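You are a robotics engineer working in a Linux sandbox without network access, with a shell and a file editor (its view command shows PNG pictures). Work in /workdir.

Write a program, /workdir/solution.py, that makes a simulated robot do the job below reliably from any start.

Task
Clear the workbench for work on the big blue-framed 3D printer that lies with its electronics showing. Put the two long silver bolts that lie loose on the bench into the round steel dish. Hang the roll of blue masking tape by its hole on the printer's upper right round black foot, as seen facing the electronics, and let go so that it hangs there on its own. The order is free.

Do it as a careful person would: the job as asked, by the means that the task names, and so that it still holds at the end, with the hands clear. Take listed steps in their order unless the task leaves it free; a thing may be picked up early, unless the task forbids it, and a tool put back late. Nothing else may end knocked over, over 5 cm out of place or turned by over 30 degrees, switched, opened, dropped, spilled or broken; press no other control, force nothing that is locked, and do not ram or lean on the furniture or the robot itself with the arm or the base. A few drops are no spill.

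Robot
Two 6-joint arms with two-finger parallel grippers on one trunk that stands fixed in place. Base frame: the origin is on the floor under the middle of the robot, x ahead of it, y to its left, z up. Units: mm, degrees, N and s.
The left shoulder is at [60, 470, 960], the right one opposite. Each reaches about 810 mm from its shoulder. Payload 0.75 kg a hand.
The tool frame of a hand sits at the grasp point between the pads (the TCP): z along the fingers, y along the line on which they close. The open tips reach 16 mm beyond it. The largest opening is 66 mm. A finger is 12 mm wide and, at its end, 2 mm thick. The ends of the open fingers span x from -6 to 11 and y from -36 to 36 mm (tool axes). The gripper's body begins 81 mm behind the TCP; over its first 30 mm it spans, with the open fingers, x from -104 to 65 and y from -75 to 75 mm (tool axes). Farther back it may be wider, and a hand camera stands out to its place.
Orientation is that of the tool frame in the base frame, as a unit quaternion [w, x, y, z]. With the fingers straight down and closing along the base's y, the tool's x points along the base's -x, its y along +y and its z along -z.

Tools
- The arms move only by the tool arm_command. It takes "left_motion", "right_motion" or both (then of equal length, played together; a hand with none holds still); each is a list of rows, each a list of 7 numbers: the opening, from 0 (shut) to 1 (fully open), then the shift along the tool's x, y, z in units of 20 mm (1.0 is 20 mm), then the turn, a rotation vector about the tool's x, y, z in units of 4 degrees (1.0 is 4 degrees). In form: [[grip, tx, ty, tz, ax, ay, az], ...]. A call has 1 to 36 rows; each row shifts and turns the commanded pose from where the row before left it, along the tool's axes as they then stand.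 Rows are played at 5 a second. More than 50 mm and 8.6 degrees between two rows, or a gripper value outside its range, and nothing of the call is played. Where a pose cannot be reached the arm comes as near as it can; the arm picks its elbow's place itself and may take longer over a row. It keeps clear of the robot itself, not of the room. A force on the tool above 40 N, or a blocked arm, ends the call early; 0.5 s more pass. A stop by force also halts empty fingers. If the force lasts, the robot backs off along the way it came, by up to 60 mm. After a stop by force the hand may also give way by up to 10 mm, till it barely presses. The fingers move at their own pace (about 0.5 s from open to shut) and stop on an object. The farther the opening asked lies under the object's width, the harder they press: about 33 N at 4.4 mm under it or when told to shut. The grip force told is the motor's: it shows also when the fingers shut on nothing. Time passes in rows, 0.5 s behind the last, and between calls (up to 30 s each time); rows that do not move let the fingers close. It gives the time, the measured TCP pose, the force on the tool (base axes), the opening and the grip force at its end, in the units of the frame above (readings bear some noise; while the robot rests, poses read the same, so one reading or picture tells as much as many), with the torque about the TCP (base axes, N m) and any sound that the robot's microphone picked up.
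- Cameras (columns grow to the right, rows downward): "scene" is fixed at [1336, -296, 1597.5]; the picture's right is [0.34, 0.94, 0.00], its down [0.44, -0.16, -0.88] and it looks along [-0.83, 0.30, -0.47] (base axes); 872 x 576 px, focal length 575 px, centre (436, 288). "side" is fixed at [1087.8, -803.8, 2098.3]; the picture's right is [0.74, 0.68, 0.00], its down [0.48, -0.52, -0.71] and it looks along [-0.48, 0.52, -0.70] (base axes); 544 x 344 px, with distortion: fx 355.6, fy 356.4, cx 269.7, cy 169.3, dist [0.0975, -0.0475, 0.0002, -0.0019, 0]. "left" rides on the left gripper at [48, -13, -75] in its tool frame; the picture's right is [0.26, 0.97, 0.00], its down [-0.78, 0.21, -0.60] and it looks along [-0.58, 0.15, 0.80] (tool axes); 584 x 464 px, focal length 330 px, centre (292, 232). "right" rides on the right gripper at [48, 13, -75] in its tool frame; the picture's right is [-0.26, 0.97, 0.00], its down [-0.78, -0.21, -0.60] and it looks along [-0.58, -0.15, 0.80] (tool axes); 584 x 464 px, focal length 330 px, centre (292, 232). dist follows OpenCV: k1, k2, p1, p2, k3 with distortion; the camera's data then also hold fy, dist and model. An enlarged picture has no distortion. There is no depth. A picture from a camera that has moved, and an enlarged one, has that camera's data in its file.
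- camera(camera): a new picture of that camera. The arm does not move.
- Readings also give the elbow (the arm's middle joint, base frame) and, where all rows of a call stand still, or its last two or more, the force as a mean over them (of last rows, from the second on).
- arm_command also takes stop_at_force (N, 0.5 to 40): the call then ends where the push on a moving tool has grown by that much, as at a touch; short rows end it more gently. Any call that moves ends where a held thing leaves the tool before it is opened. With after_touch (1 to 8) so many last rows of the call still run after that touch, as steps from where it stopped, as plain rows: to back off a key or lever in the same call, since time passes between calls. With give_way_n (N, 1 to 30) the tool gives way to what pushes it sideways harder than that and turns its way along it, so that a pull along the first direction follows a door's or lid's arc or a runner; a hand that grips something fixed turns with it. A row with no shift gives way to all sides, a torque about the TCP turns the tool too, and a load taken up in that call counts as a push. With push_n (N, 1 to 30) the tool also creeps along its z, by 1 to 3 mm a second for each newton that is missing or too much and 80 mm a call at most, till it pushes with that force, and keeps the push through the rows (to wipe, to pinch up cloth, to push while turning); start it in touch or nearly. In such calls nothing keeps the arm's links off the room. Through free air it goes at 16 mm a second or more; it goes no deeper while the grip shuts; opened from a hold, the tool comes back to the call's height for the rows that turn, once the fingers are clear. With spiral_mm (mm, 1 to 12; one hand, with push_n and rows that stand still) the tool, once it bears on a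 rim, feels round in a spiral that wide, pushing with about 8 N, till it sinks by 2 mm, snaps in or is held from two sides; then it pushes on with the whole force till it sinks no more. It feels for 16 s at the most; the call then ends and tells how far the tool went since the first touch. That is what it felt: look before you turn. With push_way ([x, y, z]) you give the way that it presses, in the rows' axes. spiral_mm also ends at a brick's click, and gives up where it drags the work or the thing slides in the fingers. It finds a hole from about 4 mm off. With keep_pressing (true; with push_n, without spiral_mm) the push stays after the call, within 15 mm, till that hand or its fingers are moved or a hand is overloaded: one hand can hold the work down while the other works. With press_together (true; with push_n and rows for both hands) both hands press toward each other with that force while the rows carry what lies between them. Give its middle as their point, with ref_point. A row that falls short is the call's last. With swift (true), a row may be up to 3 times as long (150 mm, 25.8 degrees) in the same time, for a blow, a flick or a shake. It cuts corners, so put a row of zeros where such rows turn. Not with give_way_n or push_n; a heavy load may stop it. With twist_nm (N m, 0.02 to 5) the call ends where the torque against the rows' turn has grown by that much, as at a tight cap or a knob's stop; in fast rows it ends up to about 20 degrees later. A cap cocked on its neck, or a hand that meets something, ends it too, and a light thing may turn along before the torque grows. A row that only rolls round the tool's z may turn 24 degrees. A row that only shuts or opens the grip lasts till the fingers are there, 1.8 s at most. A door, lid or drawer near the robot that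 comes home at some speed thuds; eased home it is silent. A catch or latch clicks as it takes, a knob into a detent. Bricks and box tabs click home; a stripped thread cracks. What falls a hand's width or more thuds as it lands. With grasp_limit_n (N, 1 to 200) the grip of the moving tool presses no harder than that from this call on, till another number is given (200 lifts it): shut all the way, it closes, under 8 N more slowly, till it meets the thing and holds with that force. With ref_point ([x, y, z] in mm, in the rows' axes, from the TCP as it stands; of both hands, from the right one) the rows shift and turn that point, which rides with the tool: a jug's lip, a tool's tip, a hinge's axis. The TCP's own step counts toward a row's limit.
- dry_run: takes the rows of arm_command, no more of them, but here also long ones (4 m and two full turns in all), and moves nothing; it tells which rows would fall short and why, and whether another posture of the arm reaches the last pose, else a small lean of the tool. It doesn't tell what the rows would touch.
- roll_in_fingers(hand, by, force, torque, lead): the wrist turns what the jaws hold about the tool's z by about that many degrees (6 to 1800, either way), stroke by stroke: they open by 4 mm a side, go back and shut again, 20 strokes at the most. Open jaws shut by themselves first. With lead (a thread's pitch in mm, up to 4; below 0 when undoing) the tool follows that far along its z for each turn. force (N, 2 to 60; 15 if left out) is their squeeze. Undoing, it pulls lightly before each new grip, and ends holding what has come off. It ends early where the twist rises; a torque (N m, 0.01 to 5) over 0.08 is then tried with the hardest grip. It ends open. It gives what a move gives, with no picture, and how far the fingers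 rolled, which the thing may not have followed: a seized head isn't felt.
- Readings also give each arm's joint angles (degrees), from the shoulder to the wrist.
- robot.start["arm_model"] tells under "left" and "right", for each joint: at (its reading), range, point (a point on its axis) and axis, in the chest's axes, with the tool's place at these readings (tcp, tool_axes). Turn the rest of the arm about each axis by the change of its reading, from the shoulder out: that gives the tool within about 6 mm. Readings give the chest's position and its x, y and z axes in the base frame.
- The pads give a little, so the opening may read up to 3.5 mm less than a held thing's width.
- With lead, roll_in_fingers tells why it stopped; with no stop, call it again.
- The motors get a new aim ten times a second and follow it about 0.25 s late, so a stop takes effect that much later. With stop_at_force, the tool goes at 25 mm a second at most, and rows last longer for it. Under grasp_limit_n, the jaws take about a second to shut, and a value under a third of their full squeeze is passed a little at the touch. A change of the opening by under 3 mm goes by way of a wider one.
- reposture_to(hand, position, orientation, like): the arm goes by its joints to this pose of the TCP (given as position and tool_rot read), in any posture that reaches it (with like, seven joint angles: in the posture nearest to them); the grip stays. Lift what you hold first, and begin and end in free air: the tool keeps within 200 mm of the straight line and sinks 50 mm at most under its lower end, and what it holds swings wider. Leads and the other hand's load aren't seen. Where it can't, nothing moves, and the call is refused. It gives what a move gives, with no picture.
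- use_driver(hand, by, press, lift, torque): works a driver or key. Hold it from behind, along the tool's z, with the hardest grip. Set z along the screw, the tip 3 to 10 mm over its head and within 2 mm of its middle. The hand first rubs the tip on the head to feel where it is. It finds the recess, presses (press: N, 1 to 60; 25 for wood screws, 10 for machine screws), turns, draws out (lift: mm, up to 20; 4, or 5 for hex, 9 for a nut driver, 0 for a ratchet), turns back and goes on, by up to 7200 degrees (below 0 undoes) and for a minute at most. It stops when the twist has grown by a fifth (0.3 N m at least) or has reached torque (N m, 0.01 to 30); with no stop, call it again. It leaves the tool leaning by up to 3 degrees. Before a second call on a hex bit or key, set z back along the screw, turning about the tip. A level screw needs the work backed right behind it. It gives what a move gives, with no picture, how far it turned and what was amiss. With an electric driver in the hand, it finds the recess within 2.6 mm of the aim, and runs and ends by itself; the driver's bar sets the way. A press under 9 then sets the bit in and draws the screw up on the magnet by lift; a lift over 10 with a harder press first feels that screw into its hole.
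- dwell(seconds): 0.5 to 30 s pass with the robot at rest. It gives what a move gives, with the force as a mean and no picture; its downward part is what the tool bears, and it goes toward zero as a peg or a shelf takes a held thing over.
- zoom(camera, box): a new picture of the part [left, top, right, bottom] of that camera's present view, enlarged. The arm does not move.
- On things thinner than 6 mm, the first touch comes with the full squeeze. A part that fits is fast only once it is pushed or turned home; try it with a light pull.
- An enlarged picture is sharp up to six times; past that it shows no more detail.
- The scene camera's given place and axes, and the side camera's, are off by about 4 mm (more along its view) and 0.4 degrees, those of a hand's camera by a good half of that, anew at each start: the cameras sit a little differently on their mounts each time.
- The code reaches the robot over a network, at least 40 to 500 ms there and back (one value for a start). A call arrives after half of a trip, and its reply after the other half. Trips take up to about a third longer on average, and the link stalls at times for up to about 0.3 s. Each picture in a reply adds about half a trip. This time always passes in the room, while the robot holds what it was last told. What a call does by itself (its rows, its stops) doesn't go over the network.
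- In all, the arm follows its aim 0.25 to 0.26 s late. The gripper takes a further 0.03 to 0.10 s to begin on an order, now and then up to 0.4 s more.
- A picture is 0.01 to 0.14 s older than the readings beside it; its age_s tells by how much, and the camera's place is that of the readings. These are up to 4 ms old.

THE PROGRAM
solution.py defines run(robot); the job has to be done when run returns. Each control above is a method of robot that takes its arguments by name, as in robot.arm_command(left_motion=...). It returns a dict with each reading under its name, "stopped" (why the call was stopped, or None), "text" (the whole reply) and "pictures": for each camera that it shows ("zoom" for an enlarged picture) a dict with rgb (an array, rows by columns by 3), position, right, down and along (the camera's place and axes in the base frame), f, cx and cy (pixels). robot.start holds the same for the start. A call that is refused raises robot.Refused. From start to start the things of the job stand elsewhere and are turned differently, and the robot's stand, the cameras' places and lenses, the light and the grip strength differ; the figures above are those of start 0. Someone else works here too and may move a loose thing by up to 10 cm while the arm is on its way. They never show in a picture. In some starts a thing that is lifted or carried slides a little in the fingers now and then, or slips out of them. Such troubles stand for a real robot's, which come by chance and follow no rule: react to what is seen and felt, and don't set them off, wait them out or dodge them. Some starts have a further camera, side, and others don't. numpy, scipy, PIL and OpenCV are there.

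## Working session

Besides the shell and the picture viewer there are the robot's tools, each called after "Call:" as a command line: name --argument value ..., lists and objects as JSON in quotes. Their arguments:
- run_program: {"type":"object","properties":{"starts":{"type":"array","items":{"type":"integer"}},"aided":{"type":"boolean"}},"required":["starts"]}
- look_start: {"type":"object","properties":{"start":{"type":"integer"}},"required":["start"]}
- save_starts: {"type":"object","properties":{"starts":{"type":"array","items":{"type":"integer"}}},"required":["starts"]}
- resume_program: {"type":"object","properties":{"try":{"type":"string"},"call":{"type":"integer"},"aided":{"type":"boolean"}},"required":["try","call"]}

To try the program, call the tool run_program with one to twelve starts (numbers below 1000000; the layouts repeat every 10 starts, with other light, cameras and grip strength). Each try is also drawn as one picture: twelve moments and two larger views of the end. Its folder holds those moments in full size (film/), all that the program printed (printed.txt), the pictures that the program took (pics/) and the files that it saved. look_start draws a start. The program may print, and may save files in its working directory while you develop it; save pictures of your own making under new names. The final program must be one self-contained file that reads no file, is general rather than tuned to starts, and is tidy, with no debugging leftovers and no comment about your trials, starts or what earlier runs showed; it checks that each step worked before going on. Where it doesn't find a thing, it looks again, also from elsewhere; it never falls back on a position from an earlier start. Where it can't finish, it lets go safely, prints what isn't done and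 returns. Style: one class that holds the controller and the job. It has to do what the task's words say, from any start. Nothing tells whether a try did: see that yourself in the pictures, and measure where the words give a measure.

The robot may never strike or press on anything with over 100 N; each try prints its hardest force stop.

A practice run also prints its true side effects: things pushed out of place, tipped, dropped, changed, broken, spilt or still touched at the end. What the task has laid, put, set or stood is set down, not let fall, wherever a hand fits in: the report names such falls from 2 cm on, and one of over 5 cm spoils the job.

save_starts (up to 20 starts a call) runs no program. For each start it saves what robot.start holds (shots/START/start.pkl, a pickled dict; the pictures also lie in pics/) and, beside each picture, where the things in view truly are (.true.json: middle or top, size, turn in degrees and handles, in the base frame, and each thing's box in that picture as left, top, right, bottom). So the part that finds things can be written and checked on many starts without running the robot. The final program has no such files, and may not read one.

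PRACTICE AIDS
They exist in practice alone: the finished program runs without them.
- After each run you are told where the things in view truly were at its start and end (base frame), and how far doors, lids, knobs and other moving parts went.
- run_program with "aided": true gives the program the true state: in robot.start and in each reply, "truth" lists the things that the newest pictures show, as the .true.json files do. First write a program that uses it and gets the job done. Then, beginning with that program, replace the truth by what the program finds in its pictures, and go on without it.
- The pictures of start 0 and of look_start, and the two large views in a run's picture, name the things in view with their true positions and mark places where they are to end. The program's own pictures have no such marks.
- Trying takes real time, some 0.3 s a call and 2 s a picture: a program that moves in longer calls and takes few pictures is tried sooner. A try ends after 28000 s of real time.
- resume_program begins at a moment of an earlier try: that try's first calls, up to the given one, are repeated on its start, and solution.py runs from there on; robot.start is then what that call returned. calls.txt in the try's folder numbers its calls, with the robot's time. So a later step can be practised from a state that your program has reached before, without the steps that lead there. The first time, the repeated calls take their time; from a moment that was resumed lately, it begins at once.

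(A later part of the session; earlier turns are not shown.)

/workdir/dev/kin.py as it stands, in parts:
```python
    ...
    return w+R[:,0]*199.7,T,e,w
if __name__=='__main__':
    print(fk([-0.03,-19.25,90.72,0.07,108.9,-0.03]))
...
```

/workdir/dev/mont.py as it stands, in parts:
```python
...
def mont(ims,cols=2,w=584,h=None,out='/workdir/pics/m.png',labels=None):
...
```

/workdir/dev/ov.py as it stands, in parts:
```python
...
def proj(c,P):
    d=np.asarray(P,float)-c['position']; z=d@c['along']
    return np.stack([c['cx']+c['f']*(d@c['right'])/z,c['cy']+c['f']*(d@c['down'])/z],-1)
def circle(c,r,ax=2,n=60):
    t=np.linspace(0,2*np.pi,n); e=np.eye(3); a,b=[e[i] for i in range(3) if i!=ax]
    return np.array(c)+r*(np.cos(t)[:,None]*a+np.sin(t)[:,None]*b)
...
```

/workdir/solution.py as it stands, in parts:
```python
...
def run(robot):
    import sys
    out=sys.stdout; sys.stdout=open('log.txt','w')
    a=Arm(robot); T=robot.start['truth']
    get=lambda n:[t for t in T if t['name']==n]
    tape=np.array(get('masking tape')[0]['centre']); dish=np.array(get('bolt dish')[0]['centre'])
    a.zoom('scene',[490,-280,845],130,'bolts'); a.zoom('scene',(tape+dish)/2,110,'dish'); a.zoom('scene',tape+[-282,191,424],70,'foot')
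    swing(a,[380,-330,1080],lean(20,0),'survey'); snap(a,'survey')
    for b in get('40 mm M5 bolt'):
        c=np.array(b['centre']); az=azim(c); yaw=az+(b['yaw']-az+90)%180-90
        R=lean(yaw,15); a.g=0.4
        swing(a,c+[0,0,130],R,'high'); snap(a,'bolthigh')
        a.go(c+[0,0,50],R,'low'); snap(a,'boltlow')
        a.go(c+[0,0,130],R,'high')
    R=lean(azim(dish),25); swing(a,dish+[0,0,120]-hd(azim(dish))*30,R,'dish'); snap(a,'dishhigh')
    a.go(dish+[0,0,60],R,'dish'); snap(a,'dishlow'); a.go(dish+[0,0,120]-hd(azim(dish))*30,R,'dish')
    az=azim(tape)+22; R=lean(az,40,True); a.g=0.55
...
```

View /workdir/pics/m.png

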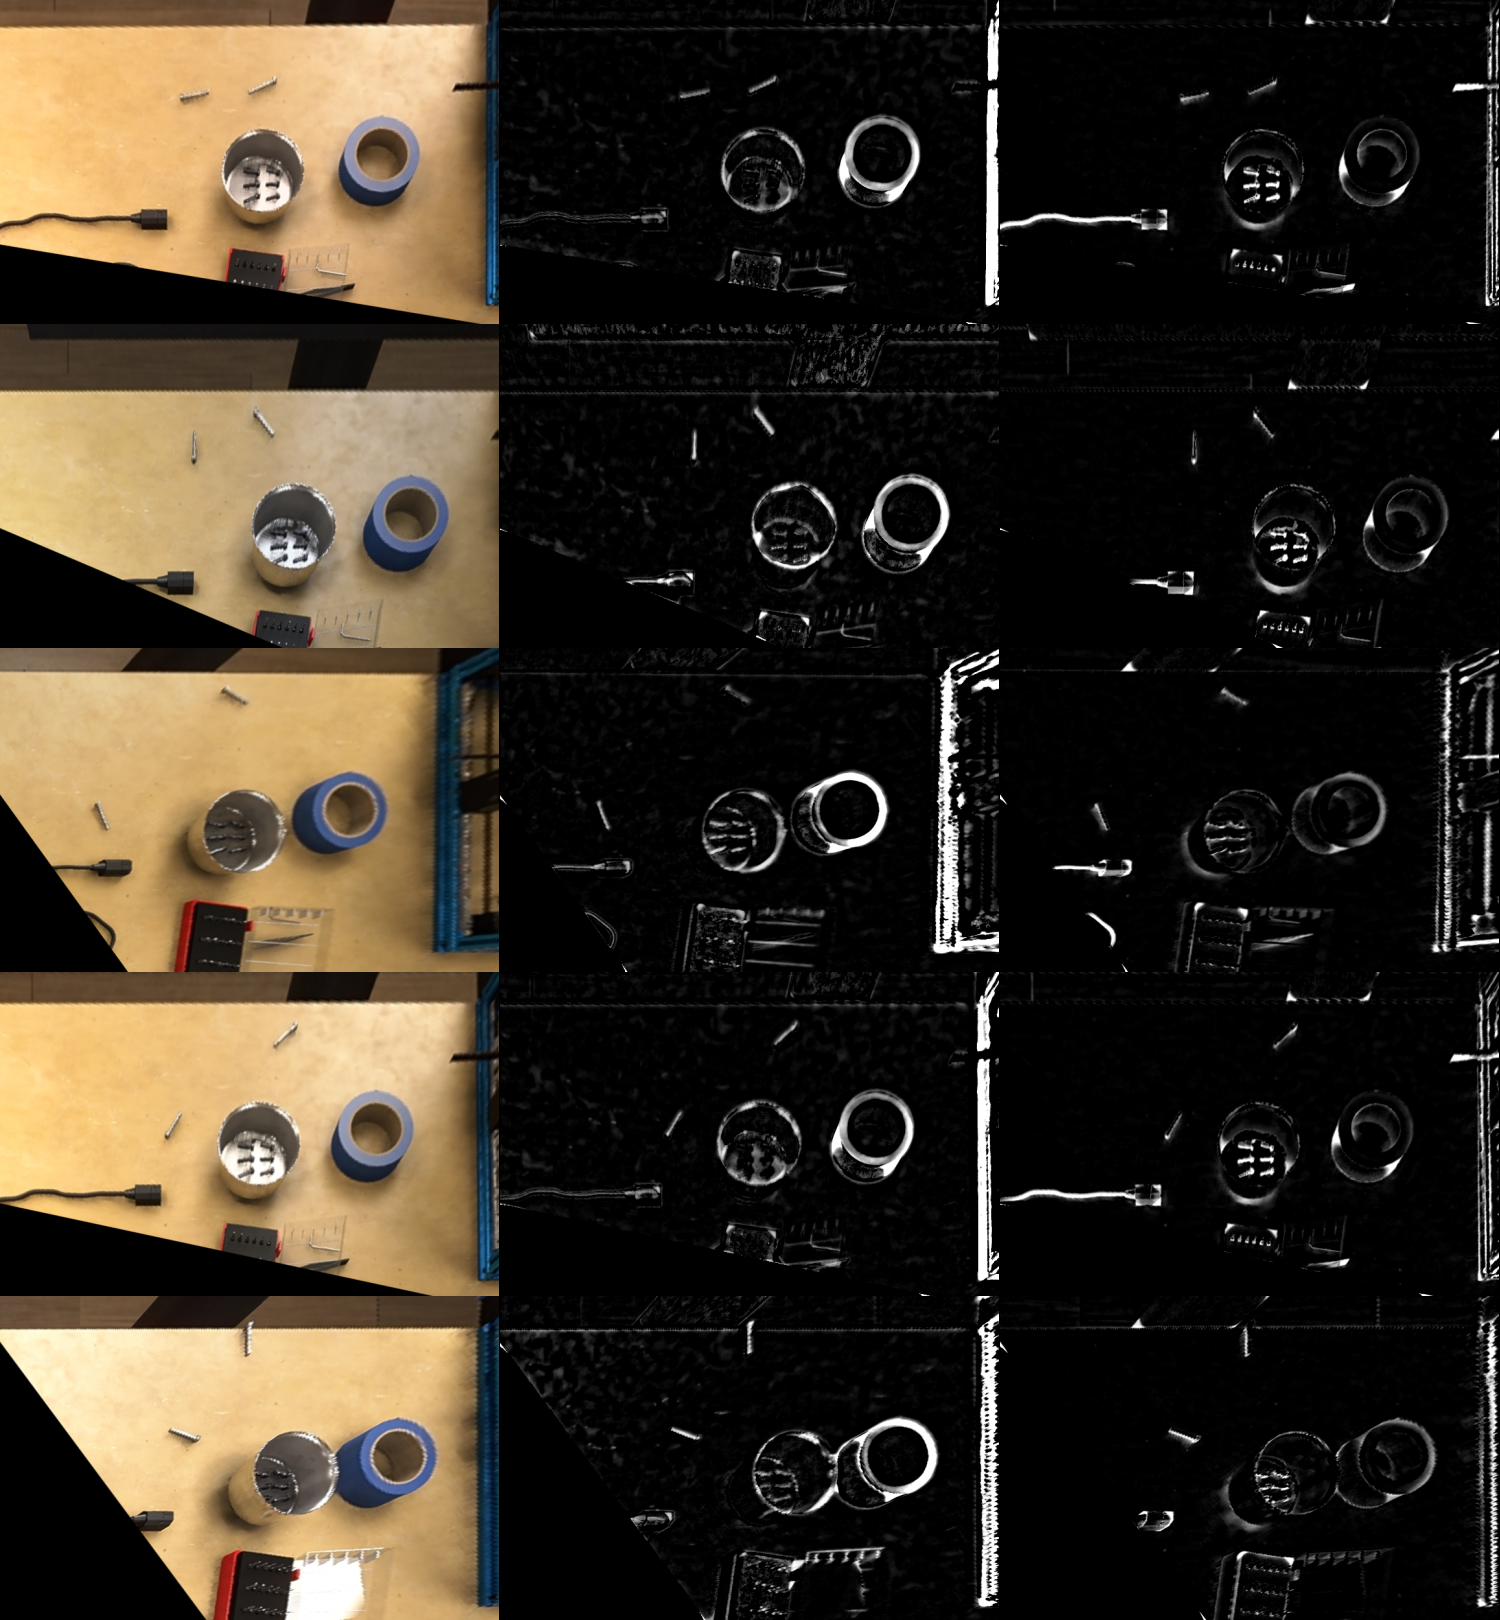

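```bash
cd /workdir; cat > dev/t3.py <<'E'
import sys,json; sys.path.insert(0,'/workdir/dev')
from ov import *
from scipy.optimize import minimize
from scipy.ndimage import map_coordinates
off={0:(0,0),1:(0,50),2:(0,0),3:(0,50),4:(0,50),5:(51,0),6:(0,50),7:(50,100),8:(0,50),9:(0,50)}
def bars(x0,y0,L,W,z0,H,xm):
    B=[]
    for y in (y0,y0+W):
        for z in (z0,z0+H): B.append(([x0,y,z],[x0+L,y,z]))
    for x in (x0,x0+L):
        B.append(([x,y0,z0],[x,y0,z0+H]))
    B.append(([x0+L,y0+W,z0],[x0+L,y0+W,z0+H]))
    for z in (z0,z0+H): B.append(([x0+L,y0,z],[x0+L,y0+W,z]))
    B.append(([xm,y0,z0+H],[xm,y0+W,z0+H]))
    t=np.linspace(0.03,0.97,40)[:,None]
    return np.vstack([np.array(a)*(1-t)+np.array(b)*t for a,b in B])
S=[]
for i in range(20):
    c=pickle.load(open(f'shots/{i}/start.pkl','rb'))['pictures']['scene']
    f=c['rgb'].astype(np.float32)+6; m=(np.log(f[...,2]/f[...,0])>0.35).astype(np.float32)
    S.append((c,m,off[i%10]))
def cost(v,sig):
    s=0
    for (c,m,o),mb in zip(S,MB):
        uv=proj(c,bars(*v)+[o[0],o[1],0]); s+=map_coordinates(mb,[uv[:,1],uv[:,0]],order=1).mean()
    return -s/20
v=[360,80,430,440,855,440,540]
for sig in (12,6,4):
    MB=[cv2.GaussianBlur(m,(0,0),sig) for c,m,o in S]
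    r=minimize(cost,v,args=(sig,),method='Powell'); v=r.x; print(v,r.fun)
ims=[]
for k in (0,4,7,16):
    c,m,o=S[k]; im=(np.dstack([m]*3)*200).astype(np.uint8)
    for u in proj(c,bars(*v)+[o[0],o[1],0]): cv2.circle(im,(int(u[0]),int(u[1])),1,(0,0,255),-1)
    ims.append(im)
mont(ims,2,560)
E
python3 dev/t3.py
```

```text
[342.9  89.  418.3 422.1 852.5 439.6 541.2] -0.42567533
[344.8  83.8 419.3 433.1 851.2 442.  544.1] -0.5892935
[345.   81.5 419.3 437.4 850.6 442.3 543.5] -0.67306924
```

View /workdir/pics/m.png

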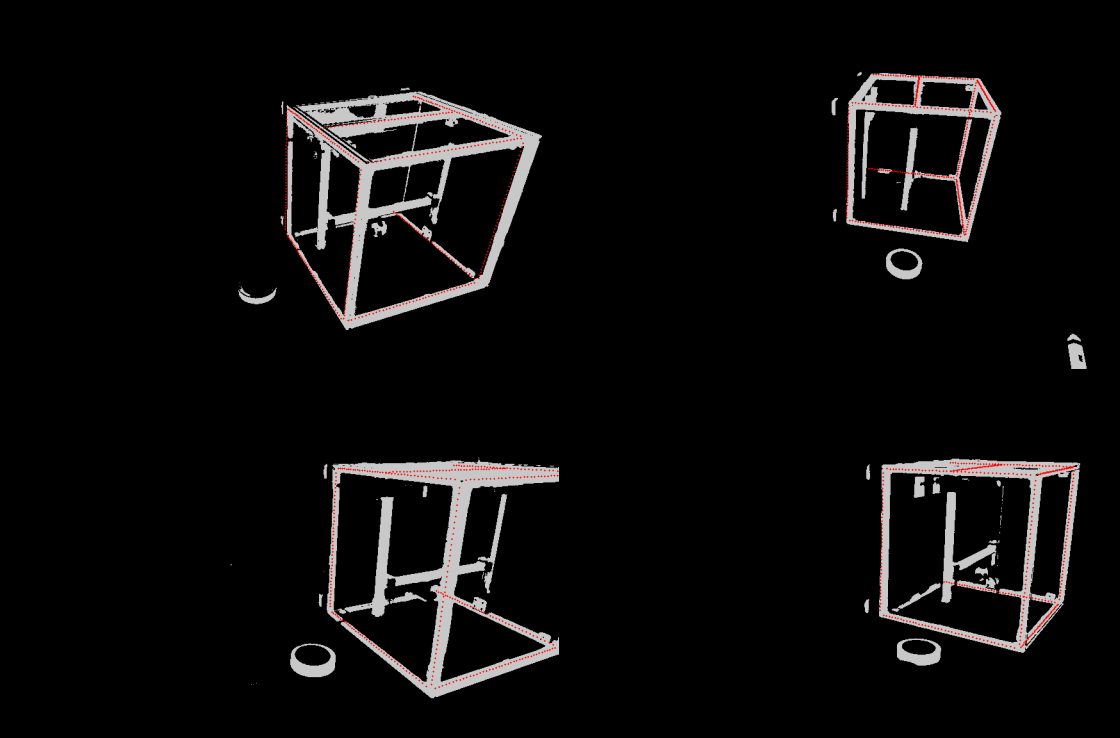

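```bash
cd /workdir; cat > dev/vis.py <<'E'
import cv2
import numpy as np
from scipy.ndimage import map_coordinates
from scipy.optimize import least_squares, minimize
from scipy.spatial.transform import Rotation

EX, EY, UP = np.eye(3)
BENCH_Z = 845.0
BOLT_LENGTH, BOLT_AXIS_HEIGHT = 45.0, 3.4
DISH_RADIUS, DISH_HEIGHT, DISH_FLOOR = 59.0, 42.0, 14.0
TAPE_RADIUS, CORE_RADIUS, HOLE_RADIUS, TAPE_WIDTH = 56.0, 41.0, 38.0, 25.0
FOOT_RADIUS, FOOT_LENGTH = 19.0, 17.0
FRAME_SIZE = np.array([412.0, 440.0, 440.0])
TIP = np.array([2.5, 0.0, 16.0])


def unit(vector):
    return np.asarray(vector, float) / np.linalg.norm(vector)


def heading(degrees):
    return np.array([np.cos(np.radians(degrees)), np.sin(np.radians(degrees)), 0.0])


def bearing(vector):
    return float(np.degrees(np.arctan2(vector[1], vector[0])))


def wrap(degrees, period=360.0):
    return (degrees + period / 2) % period - period / 2


def turn(vector):
    """Rotation matrix of a rotation vector in degrees."""
    return Rotation.from_rotvec(np.asarray(vector, float), degrees=True).as_matrix()


def turn_vector(matrix):
    return Rotation.from_matrix(matrix).as_rotvec(degrees=True)


def axes(z, x):
    """Right-handed axes as columns: z as given, x as near as can be to the given one."""
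    z = unit(z)
    x = unit(x - z * (x @ z))
    return np.column_stack([x, np.cross(z, x), z])


def spokes(normal, count):
    """Unit vectors evenly spread in the plane across a normal."""
    plane = axes(normal, EY if abs(normal[1]) < 0.8 else EX)
    angles = np.arange(count) * 2 * np.pi / count
    return np.outer(np.cos(angles), plane[:, 0]) + np.outer(np.sin(angles), plane[:, 1])


def project(picture, points):
    """Pixels (column, row) of points; those behind the camera land far outside."""
    offset = np.asarray(points, float) - picture["position"]
    depth = offset @ picture["along"]
    pixels = np.stack([offset @ picture["right"], offset @ picture["down"]], -1)
    pixels = pixels * picture["f"] / np.maximum(depth, 1.0)[..., None] + [picture["cx"] - 0.5, picture["cy"] - 0.5]
    return np.where(depth[..., None] > 1.0, pixels, -1e4)


def sample(image, pixels):
    return map_coordinates(image, [pixels[..., 1], pixels[..., 0]], order=1, output=np.float32)


def pixel_size(picture, point):
    return max((point - picture["position"]) @ picture["along"], 20.0) / picture["f"]


def clear_of_fingers(picture, tcp, tool, opening):
    """Mask of a hand camera's picture that is 1 where no finger hides the view."""
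    clear = np.ones(picture["rgb"].shape[:2], np.uint8)
    for side in (-1, 1):
        corners = [[x, side * (opening / 2 + y), z] for z, xs, ys in FINGER_SECTIONS for x in xs for y in ys]
        pixels = project(picture, tcp + np.array(corners) @ tool.T)
        cv2.fillConvexPoly(clear, cv2.convexHull(pixels.round().astype(np.int32)), 0)
    return clear.astype(np.float32)


FINGER_SECTIONS = ((17.0, (-4.5, 9.5), (-1.0, 3.5)), (-30.0, (-24.0, 18.0), (2.0, 24.0)), (-50.0, (-31.0, 28.0), (3.0, 30.0)))


def plane_view(picture, centre, half, step, plane=np.eye(3)):
    """The picture laid onto a plane: colours, a mask of what is seen, and each cell's place."""
    rows, columns = (np.arange(-h, h + step / 2, step) for h in np.broadcast_to(half, 2))
    places = centre + rows[:, None, None] * plane[:, 0] + columns[None, :, None] * plane[:, 1]
    pixels = project(picture, places).astype(np.float32)
    rgb, shrink = picture["rgb"], step / pixel_size(picture, centre)
    if shrink > 1.3:
        rgb = cv2.GaussianBlur(rgb, (0, 0), 0.4 * shrink)
    colours = cv2.remap(rgb, pixels, None, cv2.INTER_LINEAR, borderMode=cv2.BORDER_REPLICATE)
    return colours, cv2.remap(picture["clear"], pixels, None, cv2.INTER_LINEAR) > 0.99, places


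def blueness(rgb):
    """Log ratio of blue to red: wood lies far below zero, steel near it and blue things above."""
    rgb = rgb.astype(np.float32) + 8
    return np.log(rgb[..., 2] / rgb[..., 0])


def ring_mean(values, seen, inner, outer, step):
    """Mean of the seen values in a ring round each cell, and the share of the ring that is seen."""
    reach = int(outer / step) + 1
    radius = np.hypot(*np.mgrid[-reach:reach + 1, -reach:reach + 1]) * step
    kernel = ((radius >= inner) & (radius <= outer)).astype(np.float32)
    kernel /= kernel.sum()
    share = cv2.filter2D(seen.astype(np.float32), -1, kernel, borderType=cv2.BORDER_CONSTANT)
    total = cv2.filter2D((values * seen).astype(np.float32), -1, kernel, borderType=cv2.BORDER_CONSTANT)
    return total / np.maximum(share, 0.02), share


def find_edges(picture, image, points, ways, reach, contrast):
    """Searches from each point along its way, reach mm to both sides, for the steepest rise of
    the image. Gives the edge pixels, the ways in the picture and which searches found an edge."""
    start = project(picture, points)
    way = project(picture, points + ways) - start
    scale = np.maximum(np.linalg.norm(way, axis=1), 1e-6)
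    way /= scale[:, None]
    span = int(np.clip(reach * np.median(scale), 3, 60))
    steps = np.arange(-span - 2, span + 2.1, 0.5)
    lines = start[:, None] + steps[None, :, None] * way[:, None]
    values, clear = sample(image, lines), sample(picture["clear"], lines) > 0.99
    rise = np.where(clear[:, 8:] & clear[:, :-8], values[:, 7:-1] - values[:, 1:-7], 0.0)
    best = np.clip(rise.argmax(1), 3, rise.shape[1] - 4)
    near = best[:, None] + np.arange(-3, 4)
    weights = np.maximum(np.take_along_axis(rise, near, 1) - 0.6 * rise.max(1)[:, None], 0) + 1e-9
    shift = (weights * steps[4:-4][near]).sum(1) / weights.sum(1)
    found = (rise.max(1) > contrast) & (rise.argmax(1) == best) & (np.take_along_axis(rise, near, 1) != 0).all(1)
    return start + shift[:, None] * way, way, found


def fit_outline(picture, outline, centre, normal, reaches, leeway, tilt_leeway):
    """Fits a round thing's centre and axis to the edges in a picture. outline(centre, normal)
    lists (image, points, ways, contrast). The leeways tell how far the guess may be off, along
    its axis in mm and in tilt in degrees. Gives centre, axis and the share of edges that agree."""
    plane = axes(normal, EY if abs(normal[1]) < 0.8 else EX)
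    pose = lambda v: (centre + plane @ v[:3], turn(plane[:, :2] @ v[3:]) @ plane[:, 2])
    tolerance = max(0.7, 0.4 / pixel_size(picture, centre))
    values = np.zeros(5)
    for reach in reaches:
        parts = outline(*pose(values))
        edges, ways, found = (np.concatenate(a) for a in zip(*(find_edges(picture, *p[:3], reach, p[3]) for p in parts)))
        if found.sum() < 12:
            return centre, normal, 0.0
        middle, axis = pose(values)
        offsets = np.concatenate([p[1] for p in parts])[found] - middle

        def misses(v):
            place, tilted = pose(v)
            lean = turn(np.degrees(np.cross(axis, tilted)))
            return ((project(picture, place + offsets @ lean.T) - edges[found]) * ways[found]).sum(1) / tolerance

        def residuals(v):
            miss = misses(v)
            return np.r_[np.sign(miss) * np.sqrt(np.log1p(miss ** 2)), v[2] / leeway, v[3:] / tilt_leeway]

        values = least_squares(lambda v: np.r_[misses(v), 3 * v[2] / leeway, 3 * v[3:] / tilt_leeway], values, loss="soft_l1", max_nfev=15).x
        values = least_squares(residuals, values, max_nfev=15).x
    return *pose(values), float((abs(misses(values)) < 1.5).sum() / len(found))


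def find_tape(picture, guess, spread, normal=UP, leeway=8.0, tilt_leeway=4.0):
    """Middle of the tape's face that is turned to the camera, and the axis out of that face."""
    plane = axes(normal, EY if abs(normal[1]) < 0.8 else EX)
    colours, seen, places = plane_view(picture, guess, np.add(spread, 60.0), 2.0, plane)
    blue = np.clip(blueness(colours), -0.3, 0.2) * 2 + 0.6
    face, share = ring_mean(blue, seen, CORE_RADIUS + 2, TAPE_RADIUS - 2, 2.0)
    core, _ = ring_mean(blue, seen, CORE_RADIUS - 8, CORE_RADIUS - 1, 2.0)
    score = np.where(share > 0.2, (face - core) * np.minimum(share + 0.5, 1.0), 0.0)[30:-30, 30:-30]
    if score.max() < 0.35:
        return None
    centre = places[30:-30, 30:-30][np.unravel_index(score.argmax(), score.shape)]
    rgb = cv2.GaussianBlur(picture["rgb"], (0, 0), 0.7).astype(np.float32)
    image = rgb[..., 2] - rgb[..., 0]

    def outline(middle, axis):
        out = spokes(axis, 90)
        rim = middle + TAPE_RADIUS * out
        wall_seen = ((picture["position"] - rim) * out).sum(1) > 0
        return [(image, middle + CORE_RADIUS * out, out, 8.0),
                (image, rim - np.outer(wall_seen, TAPE_WIDTH * axis), -out, 8.0)]

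    centre, axis, agree = fit_outline(picture, outline, centre, normal, (8.0, 4.0, 2.0), leeway, tilt_leeway)
    return (centre, axis, agree) if agree > 0.15 else None


def wood_level(colours, seen):
    """Blueness of the bench top, which fills most of a view of the bench."""
    bright = seen & (colours[..., 0] > 0.6 * np.percentile(colours[..., 0][seen], 75))
    return min(float(np.percentile(blueness(colours)[bright], 35)), -0.3)


def find_dish(picture, guess, spread, leeway=8.0):
    """Middle of the dish's rim."""
    colours, seen, places = plane_view(picture, guess, np.add(spread, 80.0), 2.0)
    if seen.sum() < 500:
        return None
    wood = wood_level(colours, seen)
    grey = 1 - blueness(colours) / wood
    steel = np.clip((grey - 0.2) / 0.3, 0, 1) * (blueness(colours) < 0.25) * (colours.max(2) > 35)
    inside, share = ring_mean(steel, seen, 30.0, DISH_RADIUS - 2, 2.0)
    outside, _ = ring_mean(steel, seen, DISH_RADIUS + 3, DISH_RADIUS + 12, 2.0)
    score = np.where(share > 0.25, (inside - outside) * np.minimum(share + 0.5, 1.0), 0.0)[40:-40, 40:-40]
    if score.max() < 0.4:
        return None
    centre = places[40:-40, 40:-40][np.unravel_index(score.argmax(), score.shape)]
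    image = blueness(cv2.GaussianBlur(picture["rgb"], (0, 0), 0.7)) / -wood

    def outline(middle, axis):
        out = spokes(axis, 120)
        return [(image, middle + DISH_RADIUS * out, -out, 0.12)]

    centre, _, agree = fit_outline(picture, outline, centre, UP, (8.0, 4.0, 2.5), leeway, 1.0)
    return (centre, score.max(), agree) if agree > 0.15 else None


def frame_points():
    """Points on the middle lines of the printer frame's bars, from its lower right corner."""
    corners = [np.array([x, y, z]) for x in (0, 1) for y in (0, 1) for z in (0, 1)]
    along = np.linspace(0.03, 0.97, 25)[:, None]
    bars = [a + along * (b - a) for a in corners for b in corners
            if (b - a).min() == 0 and (b - a).sum() == 1 and (b[0] == 1 or b[1] == 0 or a[2] == 1)]
    return np.vstack(bars) * FRAME_SIZE


def find_printer(picture):
    """Lower right corner of the printer's frame on the robot's side, and the printer's axes."""
    blue = (blueness(picture["rgb"]) > 0.3).astype(np.float32)
    bars = frame_points()

    def cover(v, image):
        corner = np.array([v[0], v[1], BENCH_Z + 10.0])
        return float(sample(image, project(picture, corner + bars @ turn(v[2] * UP).T)).mean())

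    image = cv2.GaussianBlur(blue, (0, 0), 8)
    grid = [(x, y, 0.0) for x in range(200, 600, 15) for y in range(-150, 400, 15)]
    best = max(grid, key=lambda v: cover(v, image))
    for blur in (8, 4):
        image = cv2.GaussianBlur(blue, (0, 0), blur)
        simplex = np.vstack([best, best + np.diag([8.0, 8.0, 2.0])])
        best = minimize(lambda v: -cover(v, image), best, method="Nelder-Mead", options={"initial_simplex": simplex}).x
    return best, cover(best, blue)
E
cat > dev/t4.py <<'E'
import sys,json,pickle,glob,time; sys.path.insert(0,'/workdir/dev')
from vis import *
np.set_printoptions(precision=1,suppress=True,linewidth=200)
off={0:(0,0),1:(0,50),2:(0,0),3:(0,50),4:(0,50),5:(51,0),6:(0,50),7:(50,100),8:(0,50),9:(0,50)}
for i in range(20):
    c=pickle.load(open(f'shots/{i}/start.pkl','rb'))['pictures']['scene']; c['clear']=np.ones(c['rgb'].shape[:2],np.float32)
    o=np.array([*off[i%10],0]); t0=time.time()
    t=find_tape(c,np.array([560,-220,870.]),(220,350),leeway=1,tilt_leeway=.5); d=find_dish(c,np.array([560,-220,887.]),(220,350),leeway=1); t1=time.time(); p=find_printer(c)
    print(i,'tape',t and (t[0]-o-[570,-100,870],round(t[2],2)),'dish',d and (d[0]-o-[610,-280,887],round(float(d[1]),2),round(d[2],2)),'pr',p[0]-o,round(p[1],2),round(t1-t0,2),round(time.time()-t1,2))
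E
python3 dev/t4.py | sed 's/array//g'
```

```text
0 tape (([ 4.9, 10.3, -1. ]), 1.0) dish (([ 8. , 10.2,  1.4]), 0.94, 0.92) pr [368.5  83.9  -0.1] 0.98 0.16 0.08
1 tape (([-9.5,  9.6, -0. ]), 1.0) dish (([-6.8,  8.1,  1.1]), 0.94, 0.85) pr [348.9  85.2   0.3] 0.64 0.15 0.08
2 tape (([ 6.2,  4.6, -1.5]), 1.0) dish (([12.1,  5.2,  1.2]), 0.94, 0.83) pr [369.8  78.1  -0. ] 0.97 0.15 0.08
3 tape (([-4.7, -0.4, -0.3]), 1.0) dish (([ 1.1, -1.5,  1.5]), 0.9, 0.8) pr [354.7  71.5   1.3] 0.63 0.15 0.08
4 tape (([-2.1, -3.4, -1.6]), 1.0) dish (([-2.8, -3.3, -0.1]), 0.99, 0.97) pr [356.5  65.9   0.3] 0.97 0.14 0.08
5 tape (([ 0.2,  6.2, -0.7]), 1.0) dish (([1.6, 4.1, 0.8]), 0.99, 0.79) pr [359.1  83.2  -0.3] 0.98 0.15 0.08
6 tape (([-2.9, -2.6, -1.6]), 1.0) dish (([ 1.2, -0.8,  1.2]), 0.97, 0.93) pr [363.4  65.8   0.8] 0.88 0.15 0.08
7 tape (([ 2.3, -1.8, -1.4]), 1.0) dish (([ 7.7, -3.1,  1.9]), 0.64, 0.99) pr [360.9  72.3  -0. ] 0.84 0.13 0.08
8 tape (([-2.6, -0.5,  0.2]), 1.0) dish (([ 3.7, -0.9,  2.5]), 0.91, 0.86) pr [355.   72.7   0.9] 0.98 0.13 0.08
9 tape (([5.4, 2.9, 0.5]), 1.0) dish (([5.6, 1.3, 1.2]), 0.96, 0.83) pr [364.3  81.9  -0.2] 0.72 0.13 0.07
10 tape (([ -8.2, -10.9,  -1.5]), 1.0) dish (([ -6.4, -12.4,   1.2]), 0.94, 0.82) pr [355.   45.6   5.1] 0.78 0.13 0.07
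11 tape (([-0.4, -1.3,  0.1]), 1.0) dish (([ 1.9, -2.7,  1.2]), 0.96, 0.93) pr [356.7  74.    0.5] 0.69 0.12 0.08
12 tape (([-2.5, -8.4, -2.1]), 1.0) dish (([-2.9, -8.7, -0.5]), 0.93, 0.68) pr [353.6  63.3   0.5] 0.89 0.14 0.07
13 tape (([-4.3, -1.8, -1.1]), 1.0) dish (([ 0.1, -1.5,  1.6]), 0.86, 0.88) pr [357.9  70.4   0.3] 0.62 0.14 0.07
14 tape (([-3.9, -4.4, -1. ]), 1.0) dish (([-3. , -4.3,  0.6]), 0.99, 0.93) pr [353.9  66.4   0.4] 0.95 0.13 0.08
15 tape (([-11.3,  -6.5,  -0.7]), 1.0) dish (([-8.4, -6.2,  0.7]), 0.96, 0.86) pr [346.   67.    0.3] 0.98 0.14 0.07
16 tape (([-0.3,  0.5, -0.6]), 0.92) dish (([ 1.9, -2.4,  0.4]), 0.93, 0.65) pr [356.3  79.    0.1] 0.97 0.14 0.08
17 tape (([-1.5, -1.9,  0.3]), 1.0) dish (([ 1.6, -3.3,  1.7]), 0.93, 0.83) pr [357.8  70.4   1.5] 0.7 0.13 0.08
18 tape (([-10.2,   4.4,   0.9]), 1.0) dish (([-7. ,  2. ,  1.6]), 0.97, 0.85) pr [346.9  84.6   0.2] 0.97 0.13 0.08
19 tape (([ 0.8, -6.7, -0. ]), 1.0) dish (([ 1.3, -8.4,  0.4]), 0.98, 0.82) pr [360.3  71.5   0.2] 0.96 0.14 0.07
```

```bash
cd /workdir; cat >> dev/vis.py <<'E'


def metal_on_wood(colours, seen, step):
    """How far each cell differs from the wood round it: in greyness alone, and all told."""
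    wood = wood_level(colours, seen)
    red = colours[..., 0].astype(np.float32) + 8
    woody = seen & (blueness(colours) < 0.5 * wood)
    woody &= red > 0.55 * np.percentile(red[woody], 70) if woody.any() else False
    weight = woody.astype(np.float32)
    spread = lambda a: cv2.GaussianBlur(a, (0, 0), 6.0 / step) + 0.02 * cv2.blur(a, (int(90 / step),) * 2)
    filled = spread(colours * weight[..., None]) / (spread(weight)[..., None] + 1e-6)
    ground = cv2.medianBlur(np.where(woody[..., None], colours, filled).astype(np.uint8), int(12 / step) * 2 + 1)
    level = np.minimum(blueness(ground), -0.3)
    grey = np.clip((blueness(colours) - blueness(ground)) / -level, 0, 1)
    shade = np.log((ground[..., 0].astype(np.float32) + 8) / red)
    return grey * seen, np.clip(grey + 0.7 * np.maximum(shade, 0), 0, 1) * seen, shade


def find_bolts(picture, guess, spread):
    """Bolts lying on the bench, best first, each as (middle, direction, score)."""
    step = 1.0
    colours, seen, places = plane_view(picture, guess, np.add(spread, 45.0), step)
    if seen.sum() < 2000:
        return []
    grey, odd, shade = metal_on_wood(colours, seen, step)
    along, across = np.mgrid[-36:37, -36:37] * step
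    best, angles = np.zeros(odd.shape, np.float32), np.zeros(odd.shape)
    for angle in range(0, 180, 6):
        way = heading(angle)
        u, v = along * way[0] + across * way[1], across * way[0] - along * way[1]

        def strip(u0, u1, v0, v1):
            kernel = np.clip(np.minimum(u - u0, u1 - u) + 0.5, 0, 1) * np.clip(np.minimum(v - v0, v1 - v) + 0.5, 0, 1)
            return (kernel / kernel.sum()).astype(np.float32)

        mean = lambda kernel: cv2.filter2D(odd, -1, kernel)
        body = np.min([mean(strip(a, a + 14, -2.5, 2.5)) for a in (-21, -7, 7)], 0)
        flanks = np.maximum(mean(strip(-18, 18, 7, 12)), mean(strip(-18, 18, -12, -7)))
        beyond = [mean(strip(a, a + 7, -2.5, 2.5) - (strip(a, a + 7, 6, 10) + strip(a, a + 7, -10, -6)) / 2) for a in (-34, 27)]
        score = body - flanks - 0.7 * np.maximum(np.maximum(*beyond), 0)
        angles[score > best] = angle
        best = np.maximum(best, score)
    best[:45], best[-45:], best[:, :45], best[:, -45:] = 0, 0, 0, 0
    bolts = []
    while best.max() > 0.15 and len(bolts) < 6:
        cell = np.unravel_index(best.argmax(), best.shape)
        score, middle, way = float(best[cell]), places[cell], heading(angles[cell])
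        offset = places - middle
        lengthwise, sideways = offset @ way, offset @ np.cross(UP, way)
        best[(abs(lengthwise) < 30) & (abs(sideways) < 7)] = 0
        shank = (abs(lengthwise) < 20) & (abs(sideways) < 2.5)
        if not seen[shank].all() or shade[shank].mean() > 0.95 or grey[shank].mean() < 0.12:
            continue
        near = (abs(lengthwise) < 26) & (abs(sideways) < 5)
        weights = np.maximum(np.minimum(odd[near], 0.6 * odd[shank].mean() + grey[near]) - 0.4 * odd[shank].mean(), 0)
        middle = np.average(places[near], 0, weights)
        way = np.linalg.eigh(np.cov(places[near].T, aweights=weights))[1][:, 2]
        bolts.append((middle, way, score, float(shade[shank].mean()), float(grey[shank].mean())))
    return bolts
E
cat > dev/t5.py <<'E'
import sys,json,pickle,glob,time; sys.path.insert(0,'/workdir/dev')
from vis import *
np.set_printoptions(precision=1,suppress=True,linewidth=200)
def rep(bs,T):
    tb=[t for t in T if t['name']=='40 mm M5 bolt']; s=''
    for m,w,sc,*x in bs:
        t=min(tb,key=lambda t:np.linalg.norm(m-t['centre'])); e=(m-t['centre'])[:2]
        s+=(f" [{e[0]:.0f},{e[1]:.0f} a{wrap(bearing(w)-t['yaw'],180):.0f}" if np.linalg.norm(e)<25 else f" FALSE[{m[0]:.0f},{m[1]:.0f}")+f" s{sc:.2f} "+' '.join(f'{v:.2f}' for v in x)+']'
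    return s
if __name__=='__main__':
  for i in range(20):
    c=pickle.load(open(f'shots/{i}/start.pkl','rb'))['pictures']['scene']; c['clear']=np.ones(c['rgb'].shape[:2],np.float32)
    T=json.load(open(f'shots/{i}/pics/000_scene.true.json'))['things']; t0=time.time()
    print(i,rep(find_bolts(c,np.array([540,-260,848.4]),(230,370)),T),round(time.time()-t0,1))
E
python3 dev/t5.py
```

```text
0  [3,11 a-2 s0.65 0.17 0.59] [6,12 a0 s0.49 0.24 0.39] FALSE[567,-38 s0.40 0.31 1.00] FALSE[545,-131 s0.38 0.36 1.00] FALSE[767,-177 s0.38 0.92 0.58] FALSE[513,-108 s0.33 0.29 1.00] 3.2
1  FALSE[522,-76 s0.52 0.29 1.00] FALSE[563,12 s0.51 0.33 1.00] FALSE[494,-50 s0.43 0.34 1.00] FALSE[503,3 s0.41 0.35 1.00] [-9,11 a1 s0.40 0.18 0.34] FALSE[539,19 s0.39 0.36 1.00] 3.1
2  [8,7 a2 s0.62 0.31 0.48] FALSE[311,98 s0.58 -0.43 1.00] FALSE[557,-41 s0.54 0.23 1.00] FALSE[307,78 s0.52 -0.50 0.61] FALSE[537,-137 s0.52 0.36 1.00] [13,7 a-0 s0.51 0.13 0.47] 3.1
3  [-5,-1 a3 s0.59 0.28 0.46] [-4,-0 a-2 s0.55 0.12 0.54] FALSE[551,5 s0.47 0.28 1.00] FALSE[521,-88 s0.45 0.29 1.00] FALSE[493,-65 s0.33 0.24 1.00] FALSE[525,6 s0.30 0.31 1.00] 3.2
4  FALSE[755,-118 s0.69 0.91 0.47] [-0,-5 a-1 s0.61 0.24 0.49] [1,-2 a1 s0.52 0.31 0.35] FALSE[760,-142 s0.50 0.59 0.40] FALSE[616,-34 s0.40 0.68 1.00] FALSE[726,-124 s0.35 0.22 0.32] 3.2
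5  FALSE[332,110 s0.66 -0.98 1.00] FALSE[651,-47 s0.47 0.79 1.00] FALSE[567,-94 s0.46 0.79 1.00] [1,7 a-3 s0.44 -0.01 0.47] [-1,6 a-0 s0.36 -0.04 0.47] FALSE[353,90 s0.35 0.54 0.63] 3.1
6  [-4,-2 a-1 s0.60 -0.08 0.65] [1,1 a2 s0.45 0.21 0.39] FALSE[543,-100 s0.40 0.55 1.00] FALSE[759,-135 s0.40 0.88 0.62] FALSE[546,-4 s0.39 0.51 1.00] FALSE[507,-76 s0.28 0.58 1.00] 3.2
7  [4,-2 a-2 s0.69 -0.01 0.69] [6,-1 a-0 s0.68 0.23 0.62] FALSE[711,-185 s0.53 0.91 0.12] FALSE[571,-29 s0.43 0.41 1.00] FALSE[620,56 s0.40 0.54 1.00] FALSE[554,-11 s0.30 0.46 1.00] 3.2
8  [-2,-3 a-1 s0.65 0.57 0.43] [-0,1 a1 s0.59 0.58 0.32] FALSE[555,6 s0.41 0.38 1.00] FALSE[520,-85 s0.34 0.43 1.00] FALSE[729,-117 s0.32 0.27 0.21] FALSE[761,-135 s0.30 0.93 0.80] 3.3
9  [6,2 a-1 s0.59 0.18 0.51] [3,2 a-1 s0.57 0.23 0.43] FALSE[762,-108 s0.48 0.57 0.45] FALSE[590,5 s0.44 0.59 1.00] FALSE[529,-71 s0.44 0.48 1.00] FALSE[768,-133 s0.36 0.49 0.35] 3.4
10  [-9,-7 a-3 s0.53 0.25 0.43] FALSE[756,-197 s0.46 0.31 0.46] FALSE[597,-66 s0.45 0.76 1.00] FALSE[505,-94 s0.44 0.85 1.00] FALSE[575,-41 s0.30 0.81 1.00] FALSE[507,-64 s0.26 0.81 1.00] 3.4
11  FALSE[648,-520 s0.63 0.91 0.15] FALSE[759,-115 s0.63 0.70 0.54] [0,-1 a1 s0.50 0.20 0.41] [2,-4 a-2 s0.49 0.17 0.45] FALSE[762,-135 s0.46 0.70 0.31] FALSE[529,-83 s0.41 0.40 1.00] 3.4
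12  [-1,-4 a1 s0.58 0.43 0.34] FALSE[614,-73 s0.45 0.78 1.00] [3,-11 a3 s0.39 0.18 0.32] FALSE[722,-192 s0.31 0.21 0.28] FALSE[605,-49 s0.30 0.84 0.99] FALSE[347,106 s0.22 -0.80 1.00] 3.4
13  FALSE[524,-85 s0.51 0.29 1.00] FALSE[570,1 s0.51 0.36 1.00] [-1,-2 a-1 s0.50 0.20 0.45] [-3,-2 a0 s0.49 0.25 0.36] FALSE[498,-60 s0.40 0.36 1.00] FALSE[533,8 s0.38 0.41 1.00] 3.5
14  [-3,-4 a-1 s0.60 0.11 0.58] [-2,-2 a2 s0.42 0.12 0.40] FALSE[596,-11 s0.40 0.78 1.00] FALSE[755,-114 s0.39 0.40 0.22] FALSE[517,-65 s0.34 0.80 1.00] FALSE[572,7 s0.30 0.95 1.00] 3.3
15  FALSE[316,85 s0.76 -0.95 0.99] [-8,-6 a-3 s0.62 0.03 0.68] [-9,-7 a2 s0.58 -0.06 0.71] FALSE[402,105 s0.44 0.13 0.98] FALSE[631,-57 s0.39 0.64 1.00] FALSE[560,-122 s0.37 0.60 1.00] 3.3
16  [1,0 a1 s0.67 0.48 0.48] [-0,-0 a-4 s0.63 0.20 0.57] FALSE[504,-26 s0.43 0.86 1.00] FALSE[592,16 s0.43 0.82 1.00] FALSE[581,29 s0.30 0.85 0.99] FALSE[502,-4 s0.25 0.86 1.00] 3.3
17  [-0,-3 a0 s0.57 0.10 0.53] [-3,-3 a-1 s0.53 0.02 0.53] FALSE[567,-20 s0.44 0.66 1.00] FALSE[631,54 s0.44 0.85 1.00] FALSE[554,-2 s0.31 0.71 0.99] FALSE[576,59 s0.28 0.82 0.99] 3.4
18  [-12,3 a-1 s0.69 0.30 0.55] [-12,4 a1 s0.68 0.40 0.50] FALSE[749,-97 s0.42 0.21 0.75] FALSE[580,9 s0.41 0.84 1.00] FALSE[499,-46 s0.36 0.77 1.00] FALSE[556,27 s0.32 0.90 0.99] 3.5
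19  [3,-8 a2 s0.71 0.05 0.67] FALSE[764,-136 s0.56 0.79 0.44] [1,-8 a-1 s0.54 0.27 0.39] FALSE[621,-24 s0.43 0.77 1.00] FALSE[759,-100 s0.40 0.30 0.49] FALSE[732,-127 s0.31 0.14 0.28] 3.5
```

```bash
cd /workdir; python3 - <<'E'
s=open('dev/vis.py').read()
s=s[:s.index('def find_bolts')]+'''def bolt_scores(odd):
    """For each cell of a 1 mm grid, how well a bolt fits there, and at which angle."""
    rows, columns = np.mgrid[-36:37, -36:37]
    best, angles = np.zeros(odd.shape, np.float32), np.zeros(odd.shape)
    for angle in range(0, 180, 9):
        way = heading(angle)
        u, v = rows * way[0] + columns * way[1], columns * way[0] - rows * way[1]

        def strip(u0, u1, v0, v1):
            kernel = np.clip(np.minimum(u - u0, u1 - u) + 0.5, 0, 1) * np.clip(np.minimum(v - v0, v1 - v) + 0.5, 0, 1)
            return cv2.filter2D(odd, -1, (kernel / kernel.sum()).astype(np.float32))

        shank = np.min([strip(u0, u0 + 14, -2.5, 2.5) for u0 in (-21, -7, 7)], 0)
        flanks = np.maximum(strip(-18, 18, 7, 13), strip(-18, 18, -13, -7))
        beyond = np.maximum(strip(-34, -27, -2.5, 2.5), strip(27, 34, -2.5, 2.5))
        score = shank - flanks - 0.5 * beyond
        angles[score > best] = angle
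        best = np.maximum(best, score)
    return best, angles


def find_bolts(picture, guess, spread):
    """Bolts lying on the bench, best first, each as (middle, direction, score)."""
    margin = 45
    colours, seen, places = plane_view(picture, guess, np.add(spread, margin), 1.0)
    if seen.sum() < 2000:
        return []
    grey, odd, shade = metal_on_wood(colours, seen, 1.0)
    disc = lambda size: cv2.getStructuringElement(cv2.MORPH_ELLIPSE, (size, size))
    bulky = cv2.morphologyEx((odd > 0.4).astype(np.uint8), cv2.MORPH_OPEN, disc(15))
    bulky = cv2.dilate(bulky, disc(5)) > 0
    best, angles = bolt_scores(odd * ~bulky)
    best *= np.pad(np.ones(np.subtract(best.shape, 2 * margin)), margin)
    bolts = []
    while best.max() > 0.2:
        cell = np.unravel_index(best.argmax(), best.shape)
        score, middle, way = float(best[cell]), places[cell], heading(angles[cell])
        lengthwise, sideways = abs((places - middle) @ way), abs((places - middle) @ np.cross(UP, way))
        best[(lengthwise < 30) & (sideways < 7)] = 0
        shank = (lengthwise < 19) & (sideways < 2.5)
        if (not seen[shank].all() or shade[shank].mean() > 0.85 or grey[shank].mean() < 0.15
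                or blueness(colours[shank]).mean() > 0.15):
            continue
        near = (lengthwise < 26) & (sideways < 5.5) & ~bulky
        weights = np.maximum(np.minimum(odd[near], 0.6 * odd[shank].mean() + grey[near]) - 0.4 * odd[shank].mean(), 0)
        middle = np.average(places[near], 0, weights)
        way = np.linalg.eigh(np.cov(places[near].T, aweights=weights))[1][:, 2]
        bolts.append((middle, way, score, float(shade[shank].mean()), float(grey[shank].mean())))
    return bolts
'''
open('dev/vis.py','w').write(s)
E
python3 dev/t5.py
```

```text
0  [3,11 a-2 s0.65 0.21 0.54] [6,11 a-1 s0.50 0.27 0.39] FALSE[717,-181 s0.24 0.11 0.24] FALSE[737,-154 s0.21 0.19 0.17] 2.3
1  [-9,11 a1 s0.40 0.18 0.34] [-8,9 a0 s0.36 0.21 0.28] FALSE[722,-108 s0.29 0.09 0.29] 2.3
2  [8,8 a2 s0.62 0.29 0.48] [12,7 a-1 s0.49 0.13 0.47] FALSE[739,-161 s0.27 0.23 0.17] 2.3
3  [-4,-1 a1 s0.57 0.28 0.43] [-4,-0 a-2 s0.55 0.11 0.57] FALSE[729,-112 s0.22 0.16 0.27] 2.3
4  [-0,-5 a-1 s0.58 0.25 0.46] [1,-2 a1 s0.51 0.32 0.34] FALSE[726,-125 s0.35 0.22 0.32] 2.2
5  [2,7 a-3 s0.41 0.03 0.45] [-1,6 a0 s0.36 -0.07 0.47] 2.3
6  [3,-1 a-0 s0.53 -0.07 0.62] [1,1 a2 s0.45 0.19 0.40] FALSE[702,-159 s0.22 0.05 0.25] 2.3
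7  [6,-1 a-0 s0.68 0.22 0.63] [3,-2 a-4 s0.67 -0.03 0.72] 2.2
8  [-2,-3 a-0 s0.67 0.53 0.44] [-0,1 a1 s0.59 0.66 0.26] FALSE[729,-117 s0.32 0.25 0.23] FALSE[710,-138 s0.20 0.11 0.22] 2.3
9  FALSE[762,-107 s0.75 0.71 0.43] [3,1 a-1 s0.57 0.08 0.55] [6,2 a-1 s0.56 0.22 0.46] 2.2
10  [-10,-7 a-4 s0.51 0.20 0.46] FALSE[756,-196 s0.44 0.37 0.44] FALSE[710,-140 s0.21 0.11 0.24] FALSE[725,-180 s0.20 0.05 0.25] 2.2
11  FALSE[757,-109 s0.84 0.80 0.44] [-0,-0 a1 s0.49 0.20 0.41] [2,-4 a-2 s0.48 0.16 0.43] FALSE[730,-120 s0.29 -0.01 0.33] 2.3
12  [-1,-4 a2 s0.57 0.46 0.34] [3,-11 a3 s0.37 0.18 0.32] FALSE[724,-177 s0.24 0.29 0.30] 2.3
13  [-1,-2 a-1 s0.50 0.17 0.45] [-4,-2 a1 s0.48 0.27 0.36] FALSE[727,-120 s0.24 0.09 0.21] FALSE[750,-97 s0.20 0.82 0.22] 2.2
14  [-3,-4 a-1 s0.59 0.13 0.56] [-2,-2 a2 s0.41 0.03 0.46] FALSE[758,-134 s0.29 0.28 0.36] FALSE[755,-109 s0.21 0.36 0.16] 2.2
15  [-8,-6 a-3 s0.58 0.08 0.67] [-9,-7 a2 s0.53 0.00 0.69] 2.3
16  [2,1 a3 s0.66 0.28 0.65] [6,-0 a-4 s0.53 0.24 0.52] FALSE[695,-97 s0.30 -0.05 0.40] FALSE[697,-125 s0.22 0.00 0.21] 2.3
17  [-0,-4 a0 s0.56 0.15 0.49] [-3,-3 a-3 s0.52 0.04 0.52] 2.3
18  [-12,4 a1 s0.68 0.40 0.50] [-12,3 a-1 s0.67 0.21 0.60] FALSE[722,-114 s0.24 0.09 0.48] 2.2
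19  [3,-8 a2 s0.70 0.05 0.66] [1,-8 a-1 s0.53 0.30 0.39] FALSE[733,-122 s0.30 0.16 0.30] FALSE[761,-121 s0.30 0.76 0.34] FALSE[769,-56 s0.24 -0.12 0.34] 2.2
```

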